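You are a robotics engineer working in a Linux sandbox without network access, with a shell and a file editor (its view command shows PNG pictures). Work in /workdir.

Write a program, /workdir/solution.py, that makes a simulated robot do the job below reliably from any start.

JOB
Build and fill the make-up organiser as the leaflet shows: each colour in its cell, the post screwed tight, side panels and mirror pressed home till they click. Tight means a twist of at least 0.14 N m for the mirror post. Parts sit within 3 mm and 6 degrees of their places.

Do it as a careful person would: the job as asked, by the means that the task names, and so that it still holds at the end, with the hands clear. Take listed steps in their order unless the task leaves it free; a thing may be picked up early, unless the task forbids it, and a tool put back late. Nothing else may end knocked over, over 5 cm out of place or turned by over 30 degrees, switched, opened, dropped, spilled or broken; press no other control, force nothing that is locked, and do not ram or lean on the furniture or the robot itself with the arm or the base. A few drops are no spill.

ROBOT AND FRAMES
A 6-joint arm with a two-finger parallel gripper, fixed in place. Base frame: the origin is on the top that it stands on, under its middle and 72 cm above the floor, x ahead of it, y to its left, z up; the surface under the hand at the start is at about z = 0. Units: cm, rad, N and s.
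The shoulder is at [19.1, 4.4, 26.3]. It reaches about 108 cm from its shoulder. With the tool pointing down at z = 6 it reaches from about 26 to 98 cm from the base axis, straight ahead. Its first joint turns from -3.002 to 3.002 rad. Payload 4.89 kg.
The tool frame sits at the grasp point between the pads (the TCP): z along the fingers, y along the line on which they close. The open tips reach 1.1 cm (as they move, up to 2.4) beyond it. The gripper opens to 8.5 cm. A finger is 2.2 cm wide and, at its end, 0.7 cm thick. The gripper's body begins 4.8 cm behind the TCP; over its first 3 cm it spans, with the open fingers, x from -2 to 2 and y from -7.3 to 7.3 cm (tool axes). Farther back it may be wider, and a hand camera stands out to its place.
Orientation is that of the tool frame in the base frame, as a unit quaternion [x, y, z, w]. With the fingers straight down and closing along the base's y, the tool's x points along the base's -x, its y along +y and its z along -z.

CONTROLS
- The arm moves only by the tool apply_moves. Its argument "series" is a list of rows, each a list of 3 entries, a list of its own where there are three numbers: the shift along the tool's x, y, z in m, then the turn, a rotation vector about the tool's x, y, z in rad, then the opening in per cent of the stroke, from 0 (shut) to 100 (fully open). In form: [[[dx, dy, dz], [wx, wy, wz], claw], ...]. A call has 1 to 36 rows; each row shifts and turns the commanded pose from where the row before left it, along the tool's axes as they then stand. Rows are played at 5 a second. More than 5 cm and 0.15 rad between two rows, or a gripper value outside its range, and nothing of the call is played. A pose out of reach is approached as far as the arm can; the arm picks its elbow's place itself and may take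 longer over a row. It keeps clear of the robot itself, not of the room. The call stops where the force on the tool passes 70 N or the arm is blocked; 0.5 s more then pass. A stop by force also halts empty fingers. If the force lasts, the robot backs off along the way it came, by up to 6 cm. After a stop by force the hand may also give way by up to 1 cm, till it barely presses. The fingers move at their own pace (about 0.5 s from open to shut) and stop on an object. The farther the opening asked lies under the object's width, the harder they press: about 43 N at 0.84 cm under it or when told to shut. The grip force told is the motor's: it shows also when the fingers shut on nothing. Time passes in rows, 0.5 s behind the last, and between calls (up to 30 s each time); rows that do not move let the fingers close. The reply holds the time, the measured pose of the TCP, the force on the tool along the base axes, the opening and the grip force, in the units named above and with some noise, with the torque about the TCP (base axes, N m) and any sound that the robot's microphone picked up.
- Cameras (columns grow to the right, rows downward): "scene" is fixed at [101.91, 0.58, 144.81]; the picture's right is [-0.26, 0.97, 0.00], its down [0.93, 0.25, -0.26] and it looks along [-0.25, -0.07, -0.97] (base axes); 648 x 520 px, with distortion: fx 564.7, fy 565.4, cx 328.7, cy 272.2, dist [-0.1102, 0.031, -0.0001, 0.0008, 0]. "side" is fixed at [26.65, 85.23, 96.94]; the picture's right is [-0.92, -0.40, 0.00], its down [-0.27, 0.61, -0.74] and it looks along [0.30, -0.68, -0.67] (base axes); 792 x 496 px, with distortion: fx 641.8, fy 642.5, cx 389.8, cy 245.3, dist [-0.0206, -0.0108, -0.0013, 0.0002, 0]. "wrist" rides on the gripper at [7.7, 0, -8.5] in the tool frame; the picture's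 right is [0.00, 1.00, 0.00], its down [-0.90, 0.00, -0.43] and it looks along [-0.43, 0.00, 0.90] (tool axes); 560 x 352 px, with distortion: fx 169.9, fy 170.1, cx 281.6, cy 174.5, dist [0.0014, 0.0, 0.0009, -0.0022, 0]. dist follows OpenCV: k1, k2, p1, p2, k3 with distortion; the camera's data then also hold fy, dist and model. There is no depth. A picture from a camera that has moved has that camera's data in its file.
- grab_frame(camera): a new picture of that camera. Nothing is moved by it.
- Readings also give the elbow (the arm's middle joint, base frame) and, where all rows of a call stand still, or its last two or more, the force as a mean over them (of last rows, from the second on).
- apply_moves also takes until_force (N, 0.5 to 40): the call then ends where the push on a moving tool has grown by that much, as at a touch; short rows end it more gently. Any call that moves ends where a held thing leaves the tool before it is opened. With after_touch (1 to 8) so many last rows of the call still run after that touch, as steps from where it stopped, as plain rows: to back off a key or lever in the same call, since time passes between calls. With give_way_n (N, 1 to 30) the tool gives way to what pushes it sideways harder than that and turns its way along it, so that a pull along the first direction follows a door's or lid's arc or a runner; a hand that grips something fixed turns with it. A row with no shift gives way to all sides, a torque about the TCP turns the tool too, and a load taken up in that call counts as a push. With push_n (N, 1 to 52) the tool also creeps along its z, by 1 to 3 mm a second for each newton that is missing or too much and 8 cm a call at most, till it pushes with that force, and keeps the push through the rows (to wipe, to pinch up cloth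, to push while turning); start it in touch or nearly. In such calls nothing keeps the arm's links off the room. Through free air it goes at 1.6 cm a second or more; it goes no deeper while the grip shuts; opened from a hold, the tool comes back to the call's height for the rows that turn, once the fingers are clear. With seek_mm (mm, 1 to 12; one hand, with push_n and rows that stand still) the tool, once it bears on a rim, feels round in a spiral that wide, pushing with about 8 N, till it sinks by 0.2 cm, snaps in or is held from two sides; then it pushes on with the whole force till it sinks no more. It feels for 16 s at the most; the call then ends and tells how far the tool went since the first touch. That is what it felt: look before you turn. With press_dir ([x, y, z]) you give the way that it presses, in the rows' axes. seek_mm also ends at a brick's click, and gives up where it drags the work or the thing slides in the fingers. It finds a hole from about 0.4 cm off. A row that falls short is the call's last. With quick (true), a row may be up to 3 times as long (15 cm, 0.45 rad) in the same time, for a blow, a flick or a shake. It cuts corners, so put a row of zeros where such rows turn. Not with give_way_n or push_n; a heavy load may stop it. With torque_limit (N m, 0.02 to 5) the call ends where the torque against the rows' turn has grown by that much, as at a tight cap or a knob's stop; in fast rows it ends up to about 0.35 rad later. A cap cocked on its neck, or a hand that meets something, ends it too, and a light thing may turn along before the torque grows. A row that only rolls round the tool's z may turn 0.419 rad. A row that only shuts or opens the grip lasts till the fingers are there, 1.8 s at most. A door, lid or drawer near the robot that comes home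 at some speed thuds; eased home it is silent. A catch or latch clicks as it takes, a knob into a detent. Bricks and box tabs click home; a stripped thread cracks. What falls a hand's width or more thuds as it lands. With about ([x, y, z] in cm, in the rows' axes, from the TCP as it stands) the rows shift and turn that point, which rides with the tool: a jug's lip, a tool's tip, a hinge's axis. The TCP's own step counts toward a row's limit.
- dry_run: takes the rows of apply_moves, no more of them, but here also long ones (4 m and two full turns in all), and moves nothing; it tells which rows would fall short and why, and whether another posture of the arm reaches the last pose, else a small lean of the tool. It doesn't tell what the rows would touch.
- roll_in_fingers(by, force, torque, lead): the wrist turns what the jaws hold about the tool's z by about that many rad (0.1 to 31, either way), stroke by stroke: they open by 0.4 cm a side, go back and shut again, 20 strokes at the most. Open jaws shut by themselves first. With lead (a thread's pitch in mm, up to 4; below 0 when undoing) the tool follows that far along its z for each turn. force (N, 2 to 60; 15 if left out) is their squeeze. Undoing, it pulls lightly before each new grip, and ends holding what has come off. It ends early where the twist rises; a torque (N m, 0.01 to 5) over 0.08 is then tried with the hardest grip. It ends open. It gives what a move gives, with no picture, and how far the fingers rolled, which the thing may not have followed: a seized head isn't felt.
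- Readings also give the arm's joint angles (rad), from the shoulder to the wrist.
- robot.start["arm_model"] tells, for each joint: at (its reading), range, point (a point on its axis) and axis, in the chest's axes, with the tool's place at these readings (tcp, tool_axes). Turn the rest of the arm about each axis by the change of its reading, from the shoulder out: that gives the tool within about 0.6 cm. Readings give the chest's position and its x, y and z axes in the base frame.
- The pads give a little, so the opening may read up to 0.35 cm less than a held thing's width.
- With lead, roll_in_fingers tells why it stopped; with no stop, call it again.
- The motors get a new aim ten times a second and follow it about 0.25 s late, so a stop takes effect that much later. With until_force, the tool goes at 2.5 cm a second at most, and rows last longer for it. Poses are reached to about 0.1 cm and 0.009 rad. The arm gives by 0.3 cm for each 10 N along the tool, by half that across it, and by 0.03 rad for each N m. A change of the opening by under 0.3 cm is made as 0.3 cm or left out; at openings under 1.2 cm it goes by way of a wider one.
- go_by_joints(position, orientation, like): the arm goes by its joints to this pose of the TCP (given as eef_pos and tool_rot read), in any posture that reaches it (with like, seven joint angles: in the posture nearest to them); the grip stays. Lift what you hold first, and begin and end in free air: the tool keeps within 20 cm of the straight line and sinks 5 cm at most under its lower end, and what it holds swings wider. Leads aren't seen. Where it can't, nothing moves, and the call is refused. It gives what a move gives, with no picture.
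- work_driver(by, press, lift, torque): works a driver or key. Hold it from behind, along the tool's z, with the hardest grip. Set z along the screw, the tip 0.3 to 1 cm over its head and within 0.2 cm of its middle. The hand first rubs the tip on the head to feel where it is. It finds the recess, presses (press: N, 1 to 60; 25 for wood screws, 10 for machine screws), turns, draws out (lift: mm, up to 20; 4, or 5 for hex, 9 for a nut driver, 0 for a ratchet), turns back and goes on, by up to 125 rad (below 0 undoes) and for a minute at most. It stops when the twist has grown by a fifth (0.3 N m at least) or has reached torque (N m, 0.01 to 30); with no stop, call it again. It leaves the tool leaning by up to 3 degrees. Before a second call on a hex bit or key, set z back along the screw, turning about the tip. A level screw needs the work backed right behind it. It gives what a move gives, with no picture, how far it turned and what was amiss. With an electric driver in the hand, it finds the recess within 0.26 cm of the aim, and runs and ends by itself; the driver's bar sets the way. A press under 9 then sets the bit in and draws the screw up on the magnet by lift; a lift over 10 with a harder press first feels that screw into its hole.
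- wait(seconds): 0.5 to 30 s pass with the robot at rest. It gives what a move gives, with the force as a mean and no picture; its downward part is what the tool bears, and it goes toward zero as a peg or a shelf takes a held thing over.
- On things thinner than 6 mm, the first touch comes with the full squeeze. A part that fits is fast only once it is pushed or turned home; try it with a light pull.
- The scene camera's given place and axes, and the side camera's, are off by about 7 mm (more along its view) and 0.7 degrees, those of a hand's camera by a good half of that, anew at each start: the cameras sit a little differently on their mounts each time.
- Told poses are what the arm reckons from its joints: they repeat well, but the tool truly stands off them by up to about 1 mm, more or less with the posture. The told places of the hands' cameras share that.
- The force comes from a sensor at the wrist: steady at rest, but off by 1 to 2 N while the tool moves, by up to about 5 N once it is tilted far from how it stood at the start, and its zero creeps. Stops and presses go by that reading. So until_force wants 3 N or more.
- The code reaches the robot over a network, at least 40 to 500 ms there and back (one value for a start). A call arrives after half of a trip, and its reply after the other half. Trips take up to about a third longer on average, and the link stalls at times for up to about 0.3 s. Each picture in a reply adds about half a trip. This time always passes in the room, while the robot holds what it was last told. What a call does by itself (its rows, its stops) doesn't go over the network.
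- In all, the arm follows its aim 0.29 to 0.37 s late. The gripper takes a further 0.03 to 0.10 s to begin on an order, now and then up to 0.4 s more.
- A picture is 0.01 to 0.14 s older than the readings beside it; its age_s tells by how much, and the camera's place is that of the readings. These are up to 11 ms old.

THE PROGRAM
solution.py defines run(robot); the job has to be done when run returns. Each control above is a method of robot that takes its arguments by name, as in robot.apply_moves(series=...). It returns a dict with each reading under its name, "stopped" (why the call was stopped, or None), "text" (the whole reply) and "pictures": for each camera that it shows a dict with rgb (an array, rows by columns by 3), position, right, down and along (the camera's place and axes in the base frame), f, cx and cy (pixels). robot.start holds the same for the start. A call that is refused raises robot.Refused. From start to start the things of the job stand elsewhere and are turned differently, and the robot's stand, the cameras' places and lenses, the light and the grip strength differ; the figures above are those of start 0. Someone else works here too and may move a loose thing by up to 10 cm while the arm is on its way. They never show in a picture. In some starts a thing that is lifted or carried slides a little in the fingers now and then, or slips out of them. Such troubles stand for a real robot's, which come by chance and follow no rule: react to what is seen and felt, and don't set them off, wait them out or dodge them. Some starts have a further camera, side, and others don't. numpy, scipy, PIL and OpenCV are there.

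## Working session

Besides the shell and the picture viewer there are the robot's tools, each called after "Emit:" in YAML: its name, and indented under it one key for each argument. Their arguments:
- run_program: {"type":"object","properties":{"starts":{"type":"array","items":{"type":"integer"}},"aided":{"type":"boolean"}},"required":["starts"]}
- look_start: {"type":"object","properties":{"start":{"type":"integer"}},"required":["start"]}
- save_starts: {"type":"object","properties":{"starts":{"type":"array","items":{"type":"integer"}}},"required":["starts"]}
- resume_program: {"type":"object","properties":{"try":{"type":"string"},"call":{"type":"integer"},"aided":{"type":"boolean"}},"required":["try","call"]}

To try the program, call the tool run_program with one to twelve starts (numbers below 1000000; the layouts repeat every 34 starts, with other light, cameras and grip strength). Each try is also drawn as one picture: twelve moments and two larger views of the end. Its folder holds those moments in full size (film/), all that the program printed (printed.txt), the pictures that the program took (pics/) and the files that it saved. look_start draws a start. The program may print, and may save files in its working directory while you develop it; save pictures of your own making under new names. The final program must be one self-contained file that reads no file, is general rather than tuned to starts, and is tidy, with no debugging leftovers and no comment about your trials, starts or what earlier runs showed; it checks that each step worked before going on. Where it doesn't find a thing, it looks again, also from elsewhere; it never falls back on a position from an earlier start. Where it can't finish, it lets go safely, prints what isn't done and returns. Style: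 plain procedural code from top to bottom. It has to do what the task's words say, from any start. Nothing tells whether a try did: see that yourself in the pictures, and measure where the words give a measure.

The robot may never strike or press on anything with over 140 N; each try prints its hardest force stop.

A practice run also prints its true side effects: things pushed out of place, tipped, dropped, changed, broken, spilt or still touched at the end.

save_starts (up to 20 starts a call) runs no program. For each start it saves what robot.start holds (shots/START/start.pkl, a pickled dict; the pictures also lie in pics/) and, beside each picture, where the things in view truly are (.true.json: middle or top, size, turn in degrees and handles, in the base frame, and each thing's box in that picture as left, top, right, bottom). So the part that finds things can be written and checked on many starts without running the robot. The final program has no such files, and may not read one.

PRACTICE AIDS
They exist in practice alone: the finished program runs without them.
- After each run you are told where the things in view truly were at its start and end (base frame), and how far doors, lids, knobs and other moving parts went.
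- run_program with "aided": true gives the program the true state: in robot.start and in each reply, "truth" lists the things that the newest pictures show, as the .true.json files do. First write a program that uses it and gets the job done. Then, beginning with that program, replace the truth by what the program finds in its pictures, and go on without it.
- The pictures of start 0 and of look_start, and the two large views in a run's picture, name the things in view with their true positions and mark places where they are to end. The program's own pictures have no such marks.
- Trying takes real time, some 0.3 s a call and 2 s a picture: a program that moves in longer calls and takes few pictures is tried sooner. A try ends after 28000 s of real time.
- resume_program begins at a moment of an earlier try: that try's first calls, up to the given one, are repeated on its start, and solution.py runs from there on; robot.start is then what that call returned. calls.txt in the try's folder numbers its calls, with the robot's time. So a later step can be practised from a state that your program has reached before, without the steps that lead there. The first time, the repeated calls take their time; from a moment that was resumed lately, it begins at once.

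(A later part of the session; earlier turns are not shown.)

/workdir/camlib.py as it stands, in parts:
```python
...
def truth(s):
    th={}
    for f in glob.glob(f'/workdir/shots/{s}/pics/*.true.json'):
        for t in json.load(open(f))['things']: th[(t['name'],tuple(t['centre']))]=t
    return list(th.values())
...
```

```bash
cd /workdir; sed -n 140,510p runs/011_start9/trace.txt | grep -v "^ *[0-9]* *[0-9]*  plan" | cut -c1-110 | awk 'NR<=330' | head -c 22000; cat dev/camlib.py camlib.py 2>/dev/null | head -60
```

```text
 291   482  find right short divider 0.17 [1.11 0.12] [-5.96 -3.11  1.56] up 0.99 1s
 295   491  find right side panel 0.27 [13.54  0.58] [-1.   -4.09  3.9 ] up 0.84 2s
 299   499  find right side panel 0.27 [4.83 1.59] [ 2.25 -6.9   6.56] up -0.01 1s
 299   499  find long divider 0.39 [0.56 2.98] [-7.64 -2.38  4.48] up -0.99 2s
 303   508  find right side panel 0.38 [11.8   1.72] [15.1  -4.32  1.71] up 0.90 2s
 307   516  find right side panel 0.32 [8.17 0.08] [ 7.09 -4.31  1.36] up 0.88 1s
 311   521  find right side panel 0.36 [1.98 1.78] [ 4.46 -0.38  2.26] up 0.14 1s
 311   521  took False 8.53 0.0
 311   521 == right side panel on
 311   521 !! plan there is no way to take it
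 315   528  find right side panel 0.27 [0.39 0.02] [ 4.12 -0.39  2.15] up 0.12 1s
 319   534  find right side panel 0.43 [0.24 0.2 ] [ 4.32 -0.31  2.32] up 0.01 2s
 323   542  find right side panel 0.29 [0.28 0.19] [ 4.14 -0.38  2.17] up 0.14 1s
 327   550  find right side panel 0.32 [6.94 1.57] [ 8.02 -4.58  2.2 ] up -0.00 2s
 331   559  find right side panel 0.27 [6.74 1.56] [ 4.36 -0.31  2.46] up 0.11 1s
 335   566  find right side panel 0.44 [0.52 0.23] [ 4.81 -0.29  2.52] up 0.00 3s
 339   576  find right side panel 0.30 [0.65 0.15] [ 4.16 -0.39  2.15] up 0.15 1s
 343   583  find right side panel 0.34 [0.21 0.08] [ 4.06 -0.32  2.11] up 0.16 2s
 347   592  find right side panel 0.30 [0.15 0.03] [ 4.09 -0.42  2.1 ] up 0.16 1s
 347   592 !! plan there is no way to take it
 351   599  find right side panel 0.37 [0.07 0.  ] [ 4.13 -0.36  2.11] up 0.16 1s
 351   599 !! plan there is no way to take it
 355   606  find right side panel 0.29 [0.08 0.07] [ 4.11 -0.39  2.15] up 0.13 1s
 359   612  find right side panel 0.45 [0.25 0.2 ] [ 4.33 -0.32  2.35] up 0.00 2s
 363   620  find right side panel 0.29 [0.24 0.21] [ 4.14 -0.39  2.1 ] up 0.15 1s
 367   628  find right side panel 0.37 [8.13 1.49] [14.96 -4.3   1.76] up 0.18 3s
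 371   637  find right side panel 0.24 [7.7 0.2] [ 7.33 -4.46  1.56] up 0.10 1s
 375   644  find right side panel 0.43 [1.61 0.31] [ 7.89 -3.2   2.72] up -0.00 3s
 379   654  find right side panel 0.26 [6.6  1.17] [ 1.02 -0.55  8.74] up -0.92 1s
 383   662  find right side panel 0.33 [11.11  2.24] [ 6.96 -4.61  2.38] up 0.25 2s
 387   670  find right side panel 0.22 [5.74 0.14] [ 1.48 -3.19  2.02] up 0.35 1s
 391   677  find right side panel 0.25 [9.13 1.52] [-2.16  5.77  2.48] up 0.28 2s
 395   685  find right side panel 0.21 [0.43 0.11] [-2.54  5.85  2.71] up 0.20 1s
 399   694  find right side panel 0.32 [19.51  1.92] [ -9.61 -15.22  -0.37] up 1.00 2s
 403   702  find right side panel 0.38 [0.39 0.  ] [ -9.76 -15.2   -0.01] up 1.00 1s
 403   702  find right short divider 0.11  [-6.2  -1.89  1.4 ] up 1.00 1s
 408   709  find right side panel 0.29 [0.03 0.  ] [ -9.77 -15.17  -0.01] up 1.00 1s
 408   709 !! take it does not show where it was
 412   715  find right side panel 0.38 [0.03 0.01] [ -9.74 -15.17  -0.01] up 1.00 1s
 416   721  find right side panel 0.48 [0.03 0.  ] [ -9.77 -15.18  -0.01] up 1.00 1s
 416   721  find left short divider 0.10  [-10.01  -1.98   1.39] up 1.00 1s
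 416   721  find right short divider 0.12  [-6.2  -1.89  1.4 ] up 1.00 1s
 418   731  feel 6 short 0.00 miss [-0.    0.01  0.11] F [-0.5, 0.2, 0.6] 
 419   732  took True 0.61 31.5
 423   738  base True [ 0.37 -0.53 -0.07]
 423   738  hold [ 0.05  0.1  -0.04] 0.60 
 425   742  feel 9 short 0.00 miss [-0.01 -0.    0.24] F [-1.2, 0.2, 5.8] 
 426   743  pressed [-0.3, 0.0, 0.7, 5.8, 11.4]
 434   751  base True [-0.   -0.01 -0.  ]
 434   751  find right side panel 0.74 [0.05 0.01] [ 6.59 -2.63  0.6 ] up 1.00 0s
 434   751 == right side panel done
 438   756  find top panel 0.65 [0.05 0.  ] [ 23.3  -14.7    1.61] up 1.00 0s
 438   756  find ring dish 0.15  [31.39 -4.05  0.83] up 1.00 1s
 440   762  feel 6 short 0.00 miss [0.   0.03 0.07] F [-0.5, 0.2, 0.2] 
 441   764  took True 5.8 33.0
 445   770  base True [-0.02  0.03 -0.01]
 445   770  hold [-0.01  0.11 -0.02] 0.55 
 447   774  feel 9 short 0.00 miss [0.04 0.04 0.13] F [-1.1, 0.7, 0.3] 
 455   781  base True [ 0.02  0.01 -0.  ]
 455   781  find top panel 0.72 [0.11 0.  ] [ 3.47 -2.68  5.4 ] up 1.00 0s
 455   781 == top panel done
 459   787  find drawer 0.27 [0.08 0.01] [ 38.6  -14.52   0.83] up 1.00 1s
 459   787 !! take it does not show where it was
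 463   794  find drawer 0.46 [0.03 0.  ] [ 38.63 -14.51   0.83] up 1.00 1s
 467   800  find drawer 0.27 [0.03 0.  ] [ 38.6  -14.53   0.83] up 1.00 1s
 467   800 !! take it does not show where it was
 471   807  find drawer 0.50 [0.03 0.  ] [ 38.64 -14.53   0.83] up 1.00 2s
 475   814  find drawer 0.25 [0.03 0.  ] [ 38.61 -14.53   0.83] up 1.00 1s
 475   814 !! take it does not show where it was
 479   820  find drawer 0.48 [0.03 0.  ] [ 38.63 -14.54   0.83] up 1.00 1s
 483   827  find drawer 0.26 [0.02 0.  ] [ 38.62 -14.54   0.83] up 1.00 1s
 483   827 !! take it does not show where it was
 487   834  find drawer 0.51 [0. 0.] [ 38.62 -14.53   0.83] up 1.00 2s
 492   842  find drawer 0.26 [0.01 0.  ] [ 38.62 -14.53   0.83] up 1.00 1s
 492   842 !! take it does not show where it was
 496   849  find drawer 0.50 [0.01 0.  ] [ 38.62 -14.53   0.83] up 1.00 2s
 500   856  find drawer 0.27 [0.01 0.  ] [ 38.61 -14.53   0.83] up 1.00 2s
 500   856 !! take it does not show where it was
 504   863  find drawer 0.48 [0.03 0.  ] [ 38.64 -14.53   0.83] up 1.00 2s
 508   870  find drawer 0.26 [0.03 0.  ] [ 38.61 -14.53   0.83] up 1.00 1s
 508   870 !! take it does not show where it was
 512   876  find drawer 0.48 [0.03 0.  ] [ 38.64 -14.52   0.83] up 1.00 1s
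 516   883  find drawer 0.26 [0.03 0.  ] [ 38.6  -14.52   0.83] up 1.00 1s
 516   883 !! take it does not show where it was
 520   890  find drawer 0.47 [0.04 0.  ] [ 38.64 -14.51   0.83] up 1.00 2s
 524   896  find drawer 0.25 [0.04 0.  ] [ 38.6  -14.54   0.83] up 1.00 1s
 524   896 !! take it does not show where it was
 528   903  find drawer 0.48 [0.03 0.  ] [ 38.64 -14.53   0.83] up 1.00 2s
 532   910  find drawer 0.27 [0.02 0.  ] [ 38.61 -14.52   0.83] up 1.00 1s
 532   910 !! take it does not show where it was
 537   919  find red bottle 0.43 [0.2 0. ] [-31.49 -12.3    0.88] up 1.00 1s
 539   926  feel 6 short 0.00 miss [ 0.06 -0.03  0.09] F [-0.8, -1.0, 0.3] 
 540   928  took True 1.51 32.3
 544   934  base True [-0.02 -0.06 -0.01]
 544   934  hold [ 0.16 -0.03 -0.02] 0.56 
 546   940  feel 9 short 0.00 miss [ 0.03 -0.03  0.15] F [-0.6, -0.3, 0.7] 
 555   948  base True [-0.    0.01  0.  ]
 555   948  find red bottle 0.60 [0.23 0.01] [-11.8    0.01   1.4 ] up 1.00 0s
 555   948 == red bottle done
 559   953  find pink bottle 0.55 [0.31 0.  ] [-33.72   1.46   0.87] up 1.00 1s
 561   960  feel 6 short 0.00 miss [0.03 0.03 0.01] F [-0.4, -0.2, 0.4] 
 562   961  took True 1.51 33.1
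 566   967  base True [-0.03 -0.    0.  ]
 566   967  hold [ 0.1  -0.11 -0.03] 0.46 
 568   973  feel 9 short 0.00 miss [0.04 0.05 0.1 ] F [-0.6, -0.8, 0.2] 
 576   981  base True [0.06 0.02 0.01]
 576   981  find pink bottle 0.59 [0.11 0.01] [-8.09  0.03  1.4 ] up 1.00 0s
 576   981 == pink bottle done
 580   986  find orange bottle 0.55 [0.25 0.  ] [-23.56 -13.53   0.87] up 1.00 1s
 582   993  feel 6 short 0.00 miss [-0.02  0.11  0.12] F [-0.8, -0.3, 0.8] 
 583   994  took True 1.51 33.2
 588  1001  base True [-0.02  0.01  0.  ]
 588  1001  hold [ 0.07 -0.05 -0.03] 0.43 
 590  1007  feel 9 short 0.00 miss [0.07 0.02 0.11] F [-0.9, -0.1, 1.4] 
 598  1014  base True [-0.  0. -0.]
 598  1014  find orange bottle 0.55 [0.07 0.  ] [-4.37 -0.03  1.4 ] up 1.00 0s
 598  1014 == orange bottle done
 603  1020  find blue bottle 0.60 [0.32 0.  ] [-27.72   1.17   0.85] up 1.00 0s
 605  1027  feel 6 short 0.00 miss [-0.03  0.02  0.02] F [-0.9, -1.2, 1.1] 
 606  1028  took True 1.51 32.3
 610  1033  base True [ 0.   -0.05 -0.  ]
 610  1033  hold [-0.06  0.14 -0.01] 0.56 
 612  1039  feel 9 short 0.00 miss [-0.04 -0.08  0.14] F [-0.7, -0.5, -0.2] 
 620  1047  base True [ 0.01 -0.01 -0.  ]
 620  1047  find blue bottle 0.59 [0.13 0.  ] [-11.89  -3.68   1.4 ] up 1.00 0s
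 620  1047 == blue bottle done
 624  1052  find teal bottle 0.53 [0.22 0.  ] [-41.76 -11.61   0.86] up 1.00 1s
 626  1059  feel 6 short 0.00 miss [-0.1   0.07  0.15] F [-1.0, -0.5, -0.2] 
 627  1060  took True 1.47 32.7
 632  1069  base True [0.   0.02 0.01]
 632  1069  hold [-0.36  0.26  0.06] 0.46 TAKEN
 634  1074  feel 9 short 0.00 miss [-0.07 -0.01  0.03] F [-0.3, -0.8, -0.1] 
 642  1082  base True [ 0.02  0.01 -0.  ]
 642  1082  find teal bottle 0.65 [0.15 0.  ] [-7.95 -3.71  1.4 ] up 1.00 0s
 642  1082 == teal bottle done
 646  1087  find yellow bottle 0.63 [0.24 0.  ] [-25.5   -7.61   0.86] up 1.00 0s
 648  1093  feel 6 short 0.00 miss [-0.07 -0.02  0.05] F [-0.3, -0.4, 0.5] 
 649  1094  took True 1.51 33.0
 653  1100  base True [-0.01  0.02  0.01]
 653  1100  hold [ 0.2  -0.09 -0.02] 0.55 
 655  1106  feel 9 short 0.00 miss [-0.04 -0.02  0.49] F [-2.6, 0.6, 7.1] 
 664  1115  base True [0.01 0.01 0.  ]
 664  1115  find yellow bottle 0.63 [0.44 0.  ] [-4.14 -3.58  1.4 ] up 1.00 0s
 664  1115 == yellow bottle done
 668  1121  find brush cup 0.57 [0.07 0.  ] [38.66 -1.65  0.87] up 1.00 0s
 670  1127  feel 6 short 0.00 miss [0.1  0.05 0.09] F [-0.5, 0.2, 0.6] 
 671  1128  took True 4.77 32.6
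 675  1135  base True [-0.02  0.05 -0.01]
 675  1135  hold [-0.07 -0.03 -0.  ] 0.44 
 677  1138  feel 9 short 0.00 miss [0.04 0.05 0.1 ] F [-0.2, -0.6, 0.6] 
 685  1146  base True [ 0.01 -0.01  0.  ]
 685  1146  find brush cup 0.56 [0.1 0. ] [11.46 -2.56  1.4 ] up 1.00 0s
 685  1146 == brush cup done
 689  1152  find ring dish 0.50 [0.05 0.  ] [31.35 -4.02  0.88] up 1.00 1s
 693  1156  find ring dish 0.31 [0.02 0.  ] [31.34 -4.    0.88] up 1.00 1s
 695  1163  feel 6 short 0.00 miss [ 0.03 -0.    0.17] F [-0.7, -0.4, 0.4] 
 696  1165  took True 3.93 32.9
 701  1172  base True [-0.02 -0.03  0.01]
 701  1172  hold [-0.07  0.11 -0.01] 0.53 
 703  1176  feel 9 short 0.00 miss [0.02 0.01 0.11] F [-1.4, -0.7, 3.8] 
 711  1183  base True [-0.02 -0.01  0.  ]
 711  1183  find ring dish 0.50 [0.05 0.  ] [ 3.42 -2.6   6.2 ] up 1.00 1s
 711  1183 == ring dish done
 715  1189  find mirror post 0.48 [0.1 0. ] [21.35  6.2   0.88] up 1.00 1s
 718  1197  feel 6 short 0.00 miss [ 0.04 -0.08  0.05] F [-0.9, -0.4, 0.5] 
 719  1198  took True 2.6 32.1
 723  1204  base True [-0.04 -0.03  0.01]
 723  1204  hold [-0.19  0.1   0.02] 0.70 
 725  1208  feel 9 short 0.54 miss [-0.01 -0.05 -0.  ] F [-1.0, -0.2, 1.2] 
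 727  1307  screwed [-8.06  4.57  1.19] ['fingers rolled: 4.852', 'strokes: 4', 'stopped: the twist at the wri
 734  1314  base True [-0.    0.06  0.01]
 734  1314  find mirror post 0.63 [0.03 0.  ] [-8.07  4.61  1.4 ] up 1.00 0s
 734  1314 == mirror post done
 738  1320  find mirror 0.53 [0.08 0.01] [34.93  5.72  0.88] up 1.00 1s
 740  1327  feel 6 short 0.00 miss [ 0.11 -0.02  0.02] F [-0.5, -0.4, 0.5] 
 741  1328  took True 1.2 33.5
 745  1335  base True [-0.02  0.02 -0.  ]
 745  1335  hold [ 0.02 -0.09  0.  ] 0.32 
 747  1339  feel 9 short 0.00 miss [0.01 0.03 0.24] F [0.2, 1.2, 4.3] 
 751  1343  pressed [-0.6, 4.3, 10.2, 16.9, 21.6, 24.4]
 760  1352  base True [-0.    0.02 -0.01]
 760  1352  find mirror 0.68 [0.05 0.07] [-8.58  4.44 10.86] up 1.00 0s
 760  1352 == mirror done
 764  1361  base True [-0.01 -0.01  0.02]
 764  1361 !! plan there is no way to take it
 768  1367  find long divider 0.41 [0.34 0.26] [-8.09 -1.86  4.52] up -1.00 2s
 768  1367 !! plan there is no way to take it
 772  1378  find long divider 0.24 [0.07 0.  ] [-8.15 -1.88  4.52] up -1.00 2s
 772  1378  find left side panel 0.15  [ 0.2  -2.59  0.6 ] up 1.00 2s
 776  1390  find long divider 0.43 [0.14 0.02] [-8.02 -1.9   4.6 ] up -0.99 3s
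 780  1399  find long divider 0.47 [0.28 0.1 ] [-8.05 -1.86  4.4 ] up -1.00 2s
 780  1399  find left side panel 0.15  [ 0.2  -2.59  0.6 ] up 1.00 2s
 780  1399 !! plan there is no way to take it
 784  1411  find long divider 0.30 [0.65 3.06] [-7.4  -1.64  1.42] up 1.00 2s
 788  1422  find long divider 0.37 [0.06 0.  ] [-7.34 -1.65  1.42] up 1.00 3s
 792  1430  find long divider 0.49 [0.12 0.08] [-7.36 -1.88  1.4 ] up 1.00 2s
 792  1430  find left side panel 0.15  [ 0.2  -2.59  0.6 ] up 1.00 2s
 792  1430 !! plan there is no way to take it
 796  1442  find long divider 0.23 [1.05 0.  ] [-7.52 -1.95  2.44] up 1.00 2s
 800  1453  find long divider 0.30 [0.95 0.11] [-7.58 -2.2   1.5 ] up 0.99 3s
 804  1462  find long divider 0.38 [0.53 3.04] [-8.07 -1.87  4.4 ] up -1.00 2s
 804  1462  find left side panel 0.15  [ 0.2  -2.59  0.6 ] up 1.00 2s
 804  1462 !! plan there is no way to take it
 808  1474  find long divider 0.34 [0.68 3.14] [-7.39 -1.86  1.4 ] up 1.00 2s
 808  1474  find left side panel 0.14  [ 0.2  -2.59  0.6 ] up 1.00 2s
 808  1474 !! plan there is no way to take it
 812  1486  find long divider 0.32 [0.04 0.  ] [-7.35 -1.87  1.4 ] up 1.00 2s
 812  1486 !! plan there is no way to take it
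 816  1497  find long divider 0.25 [0.25 0.11] [-7.62 -1.68  1.6 ] up 0.99 2s
 820  1508  find long divider 0.40 [0.04 0.01] [-7.6  -1.71  1.6 ] up 0.99 3s
 824  1517  find long divider 0.49 [0.24 0.11] [-7.35 -1.88  1.4 ] up 1.00 2s
 824  1517  find left side panel 0.15  [ 0.2  -2.59  0.6 ] up 1.00 2s
 824  1517 !! plan there is no way to take it
 828  1529  find long divider 0.31 [0.07 0.  ] [-7.42 -1.86  1.4 ] up 1.00 2s
 828  1529 !! plan there is no way to take it
 832  1540  find long divider 0.18 [0.03 0.  ] [-7.4  -1.89  1.4 ] up 1.00 2s
 836  1548  find long divider 0.36 [0.62 3.14] [-8.02 -1.86  4.4 ] up -1.00 3s
 840  1557  find long divider 0.42 [0.04 0.  ] [-8.06 -1.88  4.4 ] up -1.00 2s
 840  1557  find left side panel 0.10  [ 0.2  -2.59  0.6 ] up 1.00 2s
 840  1557 !! plan there is no way to take it
 844  1569  find drawer 0.46 [0.03 0.  ] [ 38.66 -14.73   0.85] up 1.00 2s
 848  1577  find drawer 0.25 [0.03 0.  ] [ 38.64 -14.75   0.85] up 1.00 1s
 848  1577 !! take it does not show where it was
 852  1584  find drawer 0.49 [0.02 0.  ] [ 38.66 -14.75   0.85] up 1.00 2s
 856  1590  find drawer 0.25 [0.03 0.  ] [ 38.63 -14.76   0.85] up 1.00 1s
 856  1590 !! take it does not show where it was
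 860  1597  find drawer 0.46 [0.03 0.  ] [ 38.66 -14.75   0.85] up 1.00 2s
 864  1604  find drawer 0.26 [0.06 0.  ] [ 38.61 -14.75   0.85] up 1.00 1s
 864  1604 !! take it does not show where it was
 868  1611  find drawer 0.47 [0.06 0.  ] [ 38.66 -14.73   0.85] up 1.00 2s
 872  1618  find drawer 0.25 [0.05 0.  ] [ 38.63 -14.76   0.85] up 1.00 1s
 872  1618 !! take it does not show where it was
 876  1624  find drawer 0.47 [0.04 0.  ] [ 38.65 -14.73   0.85] up 1.00 1s
 880  1631  find drawer 0.25 [0.02 0.  ] [ 38.63 -14.74   0.85] up 1.00 1s
 880  1631 !! take it does not show where it was
 884  1637  find drawer 0.46 [0.03 0.  ] [ 38.65 -14.74   0.85] up 1.00 1s
 889  1645  find drawer 0.25 [0.02 0.  ] [ 38.64 -14.74   0.85] up 1.00 1s
 889  1645 !! take it does not show where it was
 893  1652  find drawer 0.48 [0.02 0.  ] [ 38.66 -14.74   0.85] up 1.00 1s
 897  1658  find drawer 0.25 [0.04 0.  ] [ 38.62 -14.74   0.85] up 1.00 1s
 897  1658 !! take it does not show where it was
 901  1665  find drawer 0.47 [0.04 0.  ] [ 38.66 -14.76   0.85] up 1.00 1s
 905  1672  find drawer 0.25 [0.04 0.  ] [ 38.62 -14.75   0.85] up 1.00 1s
 905  1672 !! take it does not show where it was
 909  1678  find drawer 0.46 [0.04 0.  ] [ 38.66 -14.76   0.85] up 1.00 1s
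 913  1685  find drawer 0.26 [0.04 0.  ] [ 38.62 -14.75   0.85] up 1.00 1s
 913  1685 !! take it does not show where it was
 917  1692  find drawer 0.46 [0.04 0.  ] [ 38.66 -14.74   0.85] up 1.00 1s
 921  1698  find drawer 0.25 [0.05 0.  ] [ 38.62 -14.75   0.85] up 1.00 1s
 921  1698 !! take it does not show where it was
 925  1707  base True [ 0.01 -0.   -0.01]
 929  1714  find long divider 0.40 [0.02 0.  ] [-8.07 -1.9   4.4 ] up -1.00 2s
 929  1714  find left side panel 0.15  [ 0.2  -2.59  0.6 ] up 1.00 2s
 929  1714 !! plan there is no way to take it
 933  1726  find long divider 0.15  [-8.07 -1.9   4.4 ] up -1.00 2s
 937  1737  find long divider 0.35 [0.18 0.11] [-8.01 -1.91  4.42] up -0.99 3s
 941  1745  find long divider 0.39 [0.18 0.11] [-8.06 -1.9   4.4 ] up -1.00 2s
 941  1745  find left side panel 0.16  [ 0.2  -2.59  0.6 ] up 1.00 2s
 941  1745 !! plan there is no way to take it
 945  1757  find long divider 0.32 [0. 0.] [-8.05 -1.9   4.4 ] up -1.00 2s
 945  1757 !! plan there is no way to take it
 949  1768  find long divider 0.30 [0.12 0.07] [-8.03 -1.89  4.33] up -1.00 2s
 949  1768 !! plan there is no way to take it
 953  1779  find long divider 0.33 [0.11 0.07] [-8.04 -1.91  4.4 ] up -1.00 2s
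 953  1779 !! plan there is no way to take it
 957  1791  find long divider 0.31 [0.05 0.  ] [-8.08 -1.87  4.4 ] up -1.00 2s
 957  1791 !! plan there is no way to take it
 961  1801  find long divider 0.21 [0.03 0.  ] [-8.06 -1.89  4.4 ] up -1.00 2s
 965  1812  find long divider 0.44 [0.04 0.  ] [-8.02 -1.91  4.4 ] up -1.00 3s
 969  1821  find long divider 0.38 [0.04 0.  ] [-8.06 -1.9   4.4 ] up -1.00 2s
 969  1821  find left side panel 0.20 [7.57 1.82] [-3.57  5.98  2.23] up 0.48 2s
 969  1821 !! plan there is no way to take it
 973  1833  find long divider 0.32 [0.01 0.  ] [-8.05 -1.91  4.4 ] up -1.00 2s
 973  1833 !! plan there is no way to take it
 977  1845  find long divider 0.27 [0.02 0.  ] [-8.05 -1.89  4.4 ] up -1.00 2s
 981  1852  find long divider 0.46 [0.03 0.  ] [-8.02 -1.89  4.4 ] up -1.00 3s
 985  1862  find long divider 0.41 [0.03 0.  ] [-8.05 -1.9   4.4 ] up -1.00 2s
 985  1862  find left side panel 0.19 [7.55 1.82] [-3.58  5.93  2.35] up 0.48 2s
 985  1862 !! plan there is no way to take it
 989  1875  find long divider 0.29 [0.02 0.  ] [-8.04 -1.91  4.4 ] up -1.00 2s
 993  1886  find long divider 0.39 [0.07 0.  ] [-7.97 -1.93  4.4 ] up -1.00 3s
 997  1894  find long divider 0.47 [0.09 0.  ] [-8.05 -1.9   4.4 ] up -1.00 2s
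 997  1894  find left side panel 0.15  [ 0.2  -2.59  0.6 ] up 1.00 2s
 997  1894 !! plan there is no way to take it
1001  1906  find drawer 0.42 [0.05 0.  ] [ 38.66 -14.67   0.86] up 1.00 2s
1006  1914  find drawer 0.26 [0.03 0.  ] [ 38.64 -14.7    0.86] up 1.00 1s
1006  1914 !! take it does not show where it was
1010  1921  find drawer 0.48 [0.03 0.  ] [ 38.68 -14.7    0.86] up 1.00 1s
1014  1928  find drawer 0.28 [0.03 0.  ] [ 38.66 -14.68   0.86] up 1.00 2s
1014  1928 !! take it does not show where it was
1018  1935  find drawer 0.49 [0.01 0.  ] [ 38.67 -14.69   0.86] up 1.00 2s
1022  1942  find drawer 0.26 [0.02 0.  ] [ 38.65 -14.68   0.86] up 1.00 1s
1022  1942 !! take it does not show where it was
1026  1948  find drawer 0.49 [0.01 0.  ] [ 38.66 -14.69   0.86] up 1.00 2s
1030  1955  find drawer 0.26 [0.01 0.  ] [ 38.65 -14.69   0.86] up 1.00 1s
1030  1955 !! take it does not show where it was
1034  1962  find drawer 0.50 [0.01 0.  ] [ 38.67 -14.68   0.86] up 1.00 2s
1038  1969  find drawer 0.26 [0.04 0.  ] [ 38.63 -14.7    0.86] up 1.00 1s
1038  1969 !! take it does not show where it was
1042  1976  find drawer 0.47 [0.05 0.  ] [ 38.68 -14.7    0.86] up 1.00 2s
1047  1984  find drawer 0.27 [0.04 0.  ] [ 38.64 -14.67   0.86] up 1.00 1s
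1047  1984 !! take it does not show where it was
1051  1990  find drawer 0.48 [0.02 0.  ] [ 38.67 -14.68   0.86] up 1.00 2s
1055  1997  find drawer 0.27 [0.02 0.  ] [ 38.65 -14.69   0.86] up 1.00 2s
1055  1997 !! take it does not show where it was
1059  2004  find drawer 0.50 [0.02 0.  ] [ 38.67 -14.7    0.86] up 1.00 2s
1063  2011  find drawer 0.27 [0.04 0.  ] [ 38.63 -14.69   0.86] up 1.00 1s
1063  2011 !! take it does not show where it was
1067  2018  find drawer 0.48 [0.03 0.  ] [ 38.67 -14.68   0.86] up 1.00 2s
1071  2025  find drawer 0.27 [0.03 0.  ] [ 38.64 -14.69   0.86] up 1.00 1s
1071  2025 !! take it does not show where it was
1075  2032  find drawer 0.47 [0.03 0.  ] [ 38.67 -14.69   0.86] up 1.00 2s
1079  2039  find drawer 0.25 [0.03 0.  ] [ 38.64 -14.71   0.86] up 1.00 1s
1079  2039 !! take it does not show where it was
1083  2048  base True [-0.   -0.01  0.  ]
import numpy as np, cv2, pickle, json, glob
def proj(c,P):
    P=np.asarray(P,float); d=P-np.asarray(c['position'])
    x=d@np.asarray(c['right']); y=d@np.asarray(c['down']); z=d@np.asarray(c['along'])
    x=x/z;y=y/z; k1,k2,p1,p2,k3=c['dist']; r=x*x+y*y
    f=1+r*(k1+r*(k2+r*k3))
    return np.stack([c['f']*(x*f+2*p1*x*y+p2*(r+2*x*x))+c['cx'], c['fy']*(y*f+p1*(r+2*y*y)+2*p2*x*y)+c['cy']],-1)
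def ortho(c,o,ex,ey,w,h,s):
    u,v=np.meshgrid((np.arange(int(w*s))+.5)/s,(np.arange(int(h*s))+.5)/s)
    P=np.asarray(o)+u[...,None]*np.asarray(ex)+v[...,None]*np.asarray(ey)
    m=proj(c,P).astype(np.float32)
    return cv2.remap(c['rgb'],m[...,0],m[...,1],cv2.INTER_CUBIC)
def start(s): return pickle.load(open(f'/workdir/shots/{s}/start.pkl','rb'))
def truth(s):
    th={}
    for f in glob.glob(f'/workdir/shots/{s}/pics/*.true.json'):
        for t in json.load(open(f))['things']: th[(t['name'],tuple(t['centre']))]=t
    return list(th.values())
def save(p,rgb): cv2.imwrite(p,rgb[...,::-1])
def grid(ims,n):
    ims=list(ims)
    while len(ims)%n: ims.append(np.zeros_like(ims[0]))
    return np.vstack([np.hstack(ims[i:i+n]) for i in range(0,len(ims),n)])
O9=np.array([60.1,-13.4,0]);EX=np.array([-1,1,0])/2**.5;EY=np.array([-1,-1,0])/2**.5;EZ=np.array([0,0,1.])
def orth9(p,u0,u1,v0,v1,z,s,ticks=True):
    im=ortho(p,O9+u0*EX+v1*EY+z*EZ,EX,-EY,u1-u0,v1-v0,s).copy()
    if ticks:
        for u in range(int(np.ceil(u0)),int(u1)+1):
            x=int((u-u0)*s); cv2.line(im,(x,0),(x,8),(255,255,255)); cv2.putText(im,str(u),(x-8,22),0,.45,(255,255,255))
        for v in range(int(np.ceil(v0)),int(v1)+1):
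            y=int((v1-v)*s); cv2.line(im,(0,y),(8,y),(255,255,255)); cv2.putText(im,str(v),(10,y+4),0,.45,(255,255,255))
    return im
def plane9(p,o,ea,eb,a0,a1,b0,b1,s,gain=1.3):
    W=lambda q:q[0]*EX+q[1]*EY+q[2]*EZ
    ea=W(ea);eb=W(eb);o=O9+W(o)
    im=ortho(p,o+a0*ea+b1*eb,ea,-eb,a1-a0,b1-b0,s)
    im=np.clip(im*float(gain),0,255).astype(np.uint8)
    for u in range(int(np.ceil(a0)),int(a1)+1):
        x=int((u-a0)*s); cv2.line(im,(x,0),(x,8),(255,255,255)); cv2.putText(im,str(u),(x-8,22),0,.45,(255,255,255))
    for v in range(int(np.ceil(b0)),int(b1)+1):
        y=int((b1-v)*s); cv2.line(im,(0,y),(8,y),(255,255,255)); cv2.putText(im,str(v),(10,y+4),0,.45,(255,255,255))
    return im
def zoom(p,x0,y0,w,h,s,gain=1.3):
    return cv2.resize(np.clip(p['rgb'][y0:y0+h,x0:x0+w]*float(gain),0,255).astype(np.uint8),None,fx=s,fy=s,interpolation=cv2.INTER_CUBIC)
```

View /workdir/runs/011_start9/film.png

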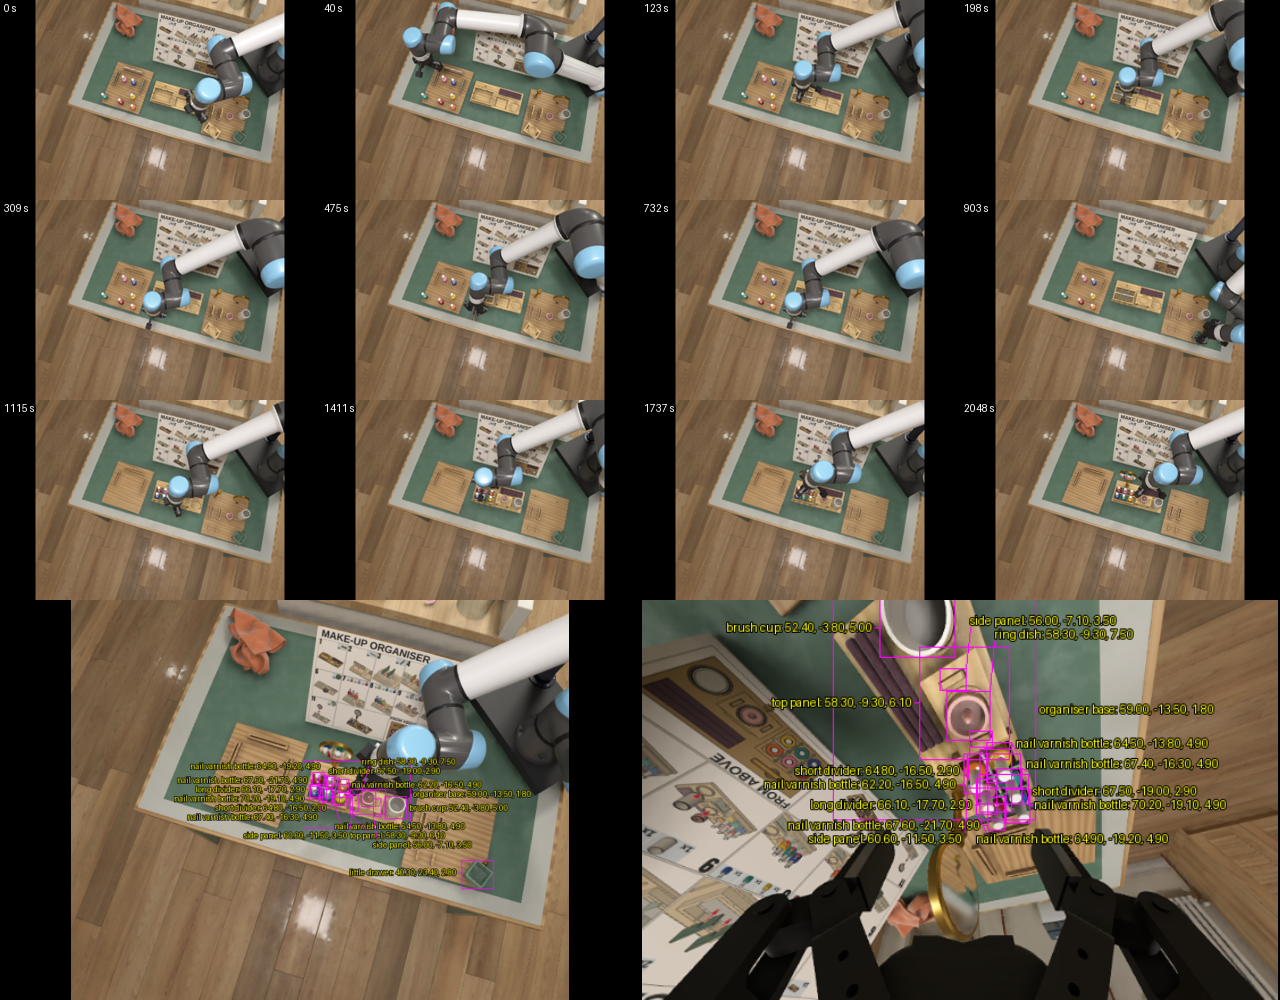

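```bash
cd /workdir/runs/011_start12; head -60 calls.txt | cut -c1-220; head -40 printed.txt | cut -c1-150; ls pics | head -30; cat pics/$(ls pics | grep json | sed -n 8p) | head -c 900
```

```text
1 0.6 s grab_frame
2 7.5 s apply_moves
3 7.7 s grab_frame
4 15.8 s apply_moves
5 16.8 s apply_moves
6 17.0 s grab_frame
7 20.6 s apply_moves
8 20.8 s grab_frame
9 24.6 s apply_moves
10 24.8 s grab_frame
11 32.8 s apply_moves
12 33.0 s grab_frame
13 35.1 s apply_moves
14 35.3 s grab_frame
15 35.6 s grab_frame
16 40.4 s apply_moves
17 40.6 s grab_frame
18 42.7 s apply_moves
19 42.9 s grab_frame
20 43.2 s grab_frame
21 75.3 s apply_moves
22 75.7 s grab_frame
23 79.2 s apply_moves
24 79.4 s grab_frame
25 82.4 s apply_moves
26 82.6 s grab_frame
27 86.2 s apply_moves
28 86.3 s grab_frame
29 91.0 s apply_moves
30 91.2 s grab_frame
31 94.9 s apply_moves
32 95.2 s grab_frame
33 100.8 s apply_moves
34 100.9 s grab_frame
35 103.9 s apply_moves
36 104.1 s grab_frame
37 110.4 s apply_moves
38 110.6 s grab_frame
39 113.6 s apply_moves
40 113.8 s grab_frame
41 116.9 s apply_moves
42 117.1 s grab_frame
43 120.9 s apply_moves
44 121.1 s grab_frame
45 126.5 s apply_moves
46 126.7 s grab_frame
47 129.7 s apply_moves
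48 130.0 s grab_frame
49 134.3 s apply_moves
50 134.5 s grab_frame
51 138.3 s apply_moves
52 138.5 s grab_frame
53 146.0 s apply_moves
54 146.2 s grab_frame
55 149.2 s apply_moves
56 149.4 s grab_frame
57 153.3 s apply_moves
58 153.5 s grab_frame
59 157.3 s apply_moves
60 157.5 s grab_frame
long divider: there is no way to take it; looking again
long divider: out of reach; looking again
long divider: out of reach; looking again
long divider: it does not go in; looking again
long divider: it slipped out of the fingers; looking again
long divider: there is no way to take it; looking again
long divider: there is no way to take it; looking again
long divider: there is no way to take it; looking again
long divider: there is no way to take it; looking again
long divider: there is no way to take it; looking again
left short divider: it does not show where it was; looking again
left short divider: there is no way to take it; looking again
left short divider: it is nowhere to be seen; looking again
left short divider: it is nowhere to be seen; looking again
left short divider: it is nowhere to be seen; looking again
left short divider: it does not show where it was; looking again
left short divider: it is nowhere to be seen; looking again
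left short divider: there is no way to take it; looking again
left short divider: it is nowhere to be seen; looking again
left short divider: the fingers met something on their way; looking again
right short divider: it does not show where it was; looking again
right short divider: there is no way to take it; looking again
right short divider: out of reach; looking again
right short divider: it is nowhere to be seen; looking again
right short divider: it is nowhere to be seen; looking again
right short divider: out of reach; looking again
right short divider: it is nowhere to be seen; looking again
right short divider: it is nowhere to be seen; looking again
right short divider: out of reach; looking again
right short divider: it is nowhere to be seen; looking again
left side panel: stopped in row 2: the force on the tool passed its limit at 93 N (the readings are from after the stop); the commanded pose is now th
left side panel: it does not go in; looking again
left side panel: stopped in row 2: the force on the tool passed its limit at 88 N (the readings are from after the stop); the commanded pose is now th
left side panel: stopped in row 4: the force on the tool passed its limit at 70 N (the readings are from after the stop); the commanded pose is now th
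left side panel: out of reach; looking again
left side panel: it is nowhere to be seen; looking again
left side panel: there is no way to take it; looking again
left side panel: it does not show where it was; looking again
left side panel: it is nowhere to be seen; looking again
right side panel: it does not go in; looking again
000_scene.json
000_scene.png
000_side.json
000_side.png
000_wrist.json
000_wrist.png
001_scene.json
001_scene.png
004_wrist.json
004_wrist.png
008_wrist.json
008_wrist.png
010_wrist.json
010_wrist.png
013_wrist.json
013_wrist.png
016_wrist.json
016_wrist.png
018_wrist.json
018_wrist.png
019_scene.json
019_scene.png
021_wrist.json
021_wrist.png
024_wrist.json
024_wrist.png
025_scene.json
025_scene.png
028_wrist.json
028_wrist.png
{"position": [17.29, -50.6, 16.83], "right": [0.029, 0.9996, -0.0012], "down": [0.5883, -0.0161, 0.8085], "along": [0.8081, -0.0242, -0.5885], "f": 169.9, "cx": 281.6, "cy": 174.5, "fy": 170.1, "dist": [0.0014, 0.0, 0.0009, -0.0022, 0], "model": "radial", "age_s": 0.043}
```

```bash
cd /workdir/dev; cat d6.py; python -c "
from dbg import *
for n in (12,33,1):
  for t in truth(n): print(n,{k:v for k,v in t.items() if k!='box'})
" | cut -c1-260
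```

```text
from replay import *
def show(job,p):
    t=time.time()
    try: c=plan(job,p)
    except Setback as e: print('  ',p.name,e,round(time.time()-t,1)); return
    l=lambda T:np.degrees(np.arccos(np.clip(-T[2,2],-1,1)))
    print('   %-20s cost %.2f final %d lean %.0f/%.0f at %s t %.1f'%(p.name,c.cost,c.final,l(c.pose@c.grip.pose),l(c.goal@c.grip.pose),place_of(c.grip.pose,tip_length(c.grip.width)*Z).round(1),time.time()-t))
    return c
if __name__=='__main__':
  for a in sys.argv[1:]:
    run,n=map(int,a.split(':')); job=surveyed(run,n); report(job,n)
    for p in job.parts:
        if p.pose is not None: show(job,p)
        p.pose=job.base.pose@p.home
12 {'name': 'organiser base', 'centre': [28.1, -47.7, 1.8], 'size': [29.6, 13.4, 3.6], 'yaw': 89.0, 'tilt': 0, 'foot_top_z': [0.0, 3.6]}
12 {'name': 'long divider', 'centre': [20.0, -77.5, 2.4], 'size': [11.6, 0.4, 3.0], 'yaw': 90.0, 'tilt': 0, 'foot_top_z': [0.9, 3.9]}
12 {'name': 'short divider', 'centre': [27.5, -86.0, 2.4], 'size': [7.8, 0.4, 3.0], 'yaw': -180.0, 'tilt': 0, 'foot_top_z': [0.9, 3.9]}
12 {'name': 'short divider', 'centre': [27.5, -69.0, 2.4], 'size': [7.8, 0.4, 3.0], 'yaw': -180.0, 'tilt': 0, 'foot_top_z': [0.9, 3.9]}
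12 {'name': 'nail varnish bottle', 'centre': [41.0, -77.5, 4.4], 'size': [3.1, 3.1, 7.0], 'yaw': 90.0, 'tilt': 0, 'foot_top_z': [0.9, 7.9]}
12 {'name': 'nail varnish bottle', 'centre': [27.5, -80.5, 4.4], 'size': [3.1, 3.1, 7.0], 'yaw': 90.0, 'tilt': 0, 'foot_top_z': [0.9, 7.9]}
12 {'name': 'nail varnish bottle', 'centre': [37.9, -95.6, 1.5], 'size': [3.1, 3.1, 7.0], 'yaw': 180.0, 'tilt': 90, 'foot_top_z': [-0.3, 3.3]}
12 {'name': 'nail varnish bottle', 'centre': [27.5, -74.5, 4.4], 'size': [3.1, 3.1, 7.0], 'yaw': 90.0, 'tilt': 0, 'foot_top_z': [0.9, 7.9]}
12 {'name': 'nail varnish bottle', 'centre': [43.3, -70.4, 4.4], 'size': [3.1, 3.1, 7.0], 'yaw': 52.0, 'tilt': 0, 'foot_top_z': [0.9, 7.9]}
12 {'name': 'nail varnish bottle', 'centre': [35.5, -70.9, 4.4], 'size': [3.1, 3.1, 7.0], 'yaw': -79.0, 'tilt': 0, 'foot_top_z': [0.9, 7.9]}
12 {'name': 'top panel', 'centre': [43.4, -19.8, 2.0], 'size': [8.8, 5.8, 1.4], 'yaw': 24.0, 'tilt': 15, 'foot_top_z': [0.0, 4.1]}
12 {'name': 'little drawer', 'centre': [41.6, -6.3, 2.8], 'size': [5.6, 7.4, 3.7], 'yaw': -95.0, 'tilt': 0, 'foot_top_z': [0.9, 4.6]}
12 {'name': 'ring dish', 'centre': [30.7, -15.2, 2.2], 'size': [4.0, 4.0, 2.6], 'yaw': 89.0, 'tilt': 0, 'foot_top_z': [0.9, 3.5]}
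12 {'name': 'brush cup', 'centre': [27.0, -6.0, 4.5], 'size': [4.8, 4.8, 7.2], 'yaw': 1.0, 'tilt': 0, 'foot_top_z': [0.9, 8.1]}
12 {'name': 'side panel', 'centre': [30.5, -25.9, 3.8], 'size': [0.6, 5.8, 5.8], 'yaw': 89.0, 'tilt': 0, 'foot_top_z': [0.9, 6.7]}
12 {'name': 'side panel', 'centre': [30.6, -20.9, 3.8], 'size': [0.6, 5.8, 5.8], 'yaw': 89.0, 'tilt': 0, 'foot_top_z': [0.9, 6.7]}
33 {'name': 'organiser base', 'centre': [60.1, -13.4, 1.8], 'size': [29.6, 13.4, 3.6], 'yaw': 135.0, 'tilt': 0, 'foot_top_z': [0.0, 3.6]}
33 {'name': 'long divider', 'centre': [76.0, -40.6, 2.4], 'size': [11.6, 0.4, 3.0], 'yaw': 135.0, 'tilt': 0, 'foot_top_z': [0.9, 3.9]}
33 {'name': 'short divider', 'centre': [87.3, -41.3, 2.4], 'size': [7.8, 0.4, 3.0], 'yaw': -135.0, 'tilt': 0, 'foot_top_z': [0.9, 3.9]}
33 {'name': 'short divider', 'centre': [75.3, -29.3, 2.4], 'size': [7.8, 0.4, 3.0], 'yaw': -135.0, 'tilt': 0, 'foot_top_z': [0.9, 3.9]}
33 {'name': 'nail varnish bottle', 'centre': [90.9, -25.8, 4.4], 'size': [3.1, 3.1, 7.0], 'yaw': 135.0, 'tilt': 0, 'foot_top_z': [0.9, 7.9]}
33 {'name': 'nail varnish bottle', 'centre': [83.4, -37.5, 4.4], 'size': [3.1, 3.1, 7.0], 'yaw': 135.0, 'tilt': 0, 'foot_top_z': [0.9, 7.9]}
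33 {'name': 'nail varnish bottle', 'centre': [101.1, -22.6, 1.2], 'size': [3.1, 3.1, 7.0], 'yaw': -110.0, 'tilt': 120, 'foot_top_z': [-2.2, 4.5]}
33 {'name': 'nail varnish bottle', 'centre': [79.2, -33.2, 4.4], 'size': [3.1, 3.1, 7.0], 'yaw': 135.0, 'tilt': 0, 'foot_top_z': [0.9, 7.9]}
33 {'name': 'nail varnish bottle', 'centre': [95.2, -37.6, 4.4], 'size': [3.1, 3.1, 7.0], 'yaw': 10.0, 'tilt': 0, 'foot_top_z': [0.9, 7.9]}
33 {'name': 'nail varnish bottle', 'centre': [75.9, -20.6, 3.7], 'size': [3.1, 3.1, 7.0], 'yaw': 126.0, 'tilt': 26, 'foot_top_z': [-0.2, 7.7]}
33 {'name': 'top panel', 'centre': [54.6, 16.3, 1.7], 'size': [8.8, 5.8, 1.4], 'yaw': -103.0, 'tilt': 11, 'foot_top_z': [0.0, 3.3]}
33 {'name': 'little drawer', 'centre': [38.6, 23.4, 2.8], 'size': [5.6, 7.4, 3.7], 'yaw': -80.0, 'tilt': 0, 'foot_top_z': [0.9, 4.6]}
33 {'name': 'ring dish', 'centre': [39.1, 11.1, 2.2], 'size': [4.0, 4.0, 2.6], 'yaw': 135.0, 'tilt': 0, 'foot_top_z': [0.9, 3.5]}
33 {'name': 'brush cup', 'centre': [32.2, 14.5, 4.5], 'size': [4.8, 4.8, 7.2], 'yaw': 135.0, 'tilt': 0, 'foot_top_z': [0.9, 8.1]}
33 {'name': 'side panel', 'centre': [46.7, 3.5, 3.8], 'size': [0.6, 5.8, 5.8], 'yaw': 135.0, 'tilt': 0, 'foot_top_z': [0.9, 6.7]}
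33 {'name': 'side panel', 'centre': [43.1, 7.1, 3.8], 'size': [0.6, 5.8, 5.8], 'yaw': 135.0, 'tilt': 0, 'foot_top_z': [0.9, 6.7]}
1 {'name': 'organiser base', 'centre': [60.1, -13.4, 1.8], 'size': [29.6, 13.4, 3.6], 'yaw': 135.0, 'tilt': 0, 'foot_top_z': [0.0, 3.6]}
1 {'name': 'long divider', 'centre': [74.9, -41.3, 2.4], 'size': [11.6, 0.4, 3.0], 'yaw': 136.0, 'tilt': 0, 'foot_top_z': [0.9, 3.9]}
1 {'name': 'short divider', 'centre': [86.2, -41.8, 2.4], 'size': [7.8, 0.4, 3.0], 'yaw': -134.0, 'tilt': 0, 'foot_top_z': [0.9, 3.9]}
1 {'name': 'short divider', 'centre': [73.9, -30.0, 2.4], 'size': [7.8, 0.4, 3.0], 'yaw': -134.0, 'tilt': 0, 'foot_top_z': [0.9, 3.9]}
1 {'name': 'nail varnish bottle', 'centre': [89.4, -26.1, 4.4], 'size': [3.1, 3.1, 7.0], 'yaw': 136.0, 'tilt': 0, 'foot_top_z': [0.9, 7.9]}
1 {'name': 'nail varnish bottle', 'centre': [82.3, -38.0, 4.4], 'size': [3.1, 3.1, 7.0], 'yaw': 136.0, 'tilt': 0, 'foot_top_z': [0.9, 7.9]}
1 {'name': 'nail varnish bottle', 'centre': [90.8, -34.8, 4.4], 'size': [3.1, 3.1, 7.0], 'yaw': 98.0, 'tilt': 0, 'foot_top_z': [0.9, 7.9]}
1 {'name': 'nail varnish bottle', 'centre': [77.9, -33.8, 4.4], 'size': [3.1, 3.1, 7.0], 'yaw': 136.0, 'tilt': 0, 'foot_top_z': [0.9, 7.9]}
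1 {'name': 'nail varnish bottle', 'centre': [86.0, -19.1, 4.4], 'size': [3.1, 3.1, 7.0], 'yaw': -24.0, 'tilt': 0, 'foot_top_z': [0.9, 7.9]}
1 {'name': 'nail varnish bottle', 'centre': [96.6, -29.9, 4.4], 'size': [3.1, 3.1, 7.0], 'yaw': 86.0, 'tilt': 0, 'foot_top_z': [0.9, 7.9]}
1 {'name': 'top panel', 'centre': [52.9, 11.5, 2.4], 'size': [8.8, 5.8, 1.4], 'yaw': -16.0, 'tilt': 0, 'foot_top_z': [1.7, 3.1]}
1 {'name': 'little drawer', 'centre': [41.0, 24.3, 2.8], 'size': [5.6, 7.4, 3.7], 'yaw': 133.0, 'tilt': 0, 'foot_top_z': [0.9, 4.6]}
1 {'name': 'ring dish', 'centre': [38.7, 10.4, 2.2], 'size': [4.0, 4.0, 2.6], 'yaw': 137.0, 'tilt': 0, 'foot_top_z': [0.9, 3.5]}
1 {'name': 'brush cup', 'centre': [27.2, 23.0, 2.4], 'size': [4.8, 4.8, 7.2], 'yaw': 42.0, 'tilt': 90, 'foot_top_z': [-1.0, 5.7]}
1 {'name': 'side panel', 'centre': [46.5, 3.1, 3.8], 'size': [0.6, 5.8, 5.8], 'yaw': 137.0, 'tilt': 0, 'foot_top_z': [0.9, 6.7]}
1 {'name': 'side panel', 'centre': [42.9, 6.5, 3.8], 'size': [0.6, 5.8, 5.8], 'yaw': 137.0, 'tilt': 0, 'foot_top_z': [0.9, 6.7]}
```

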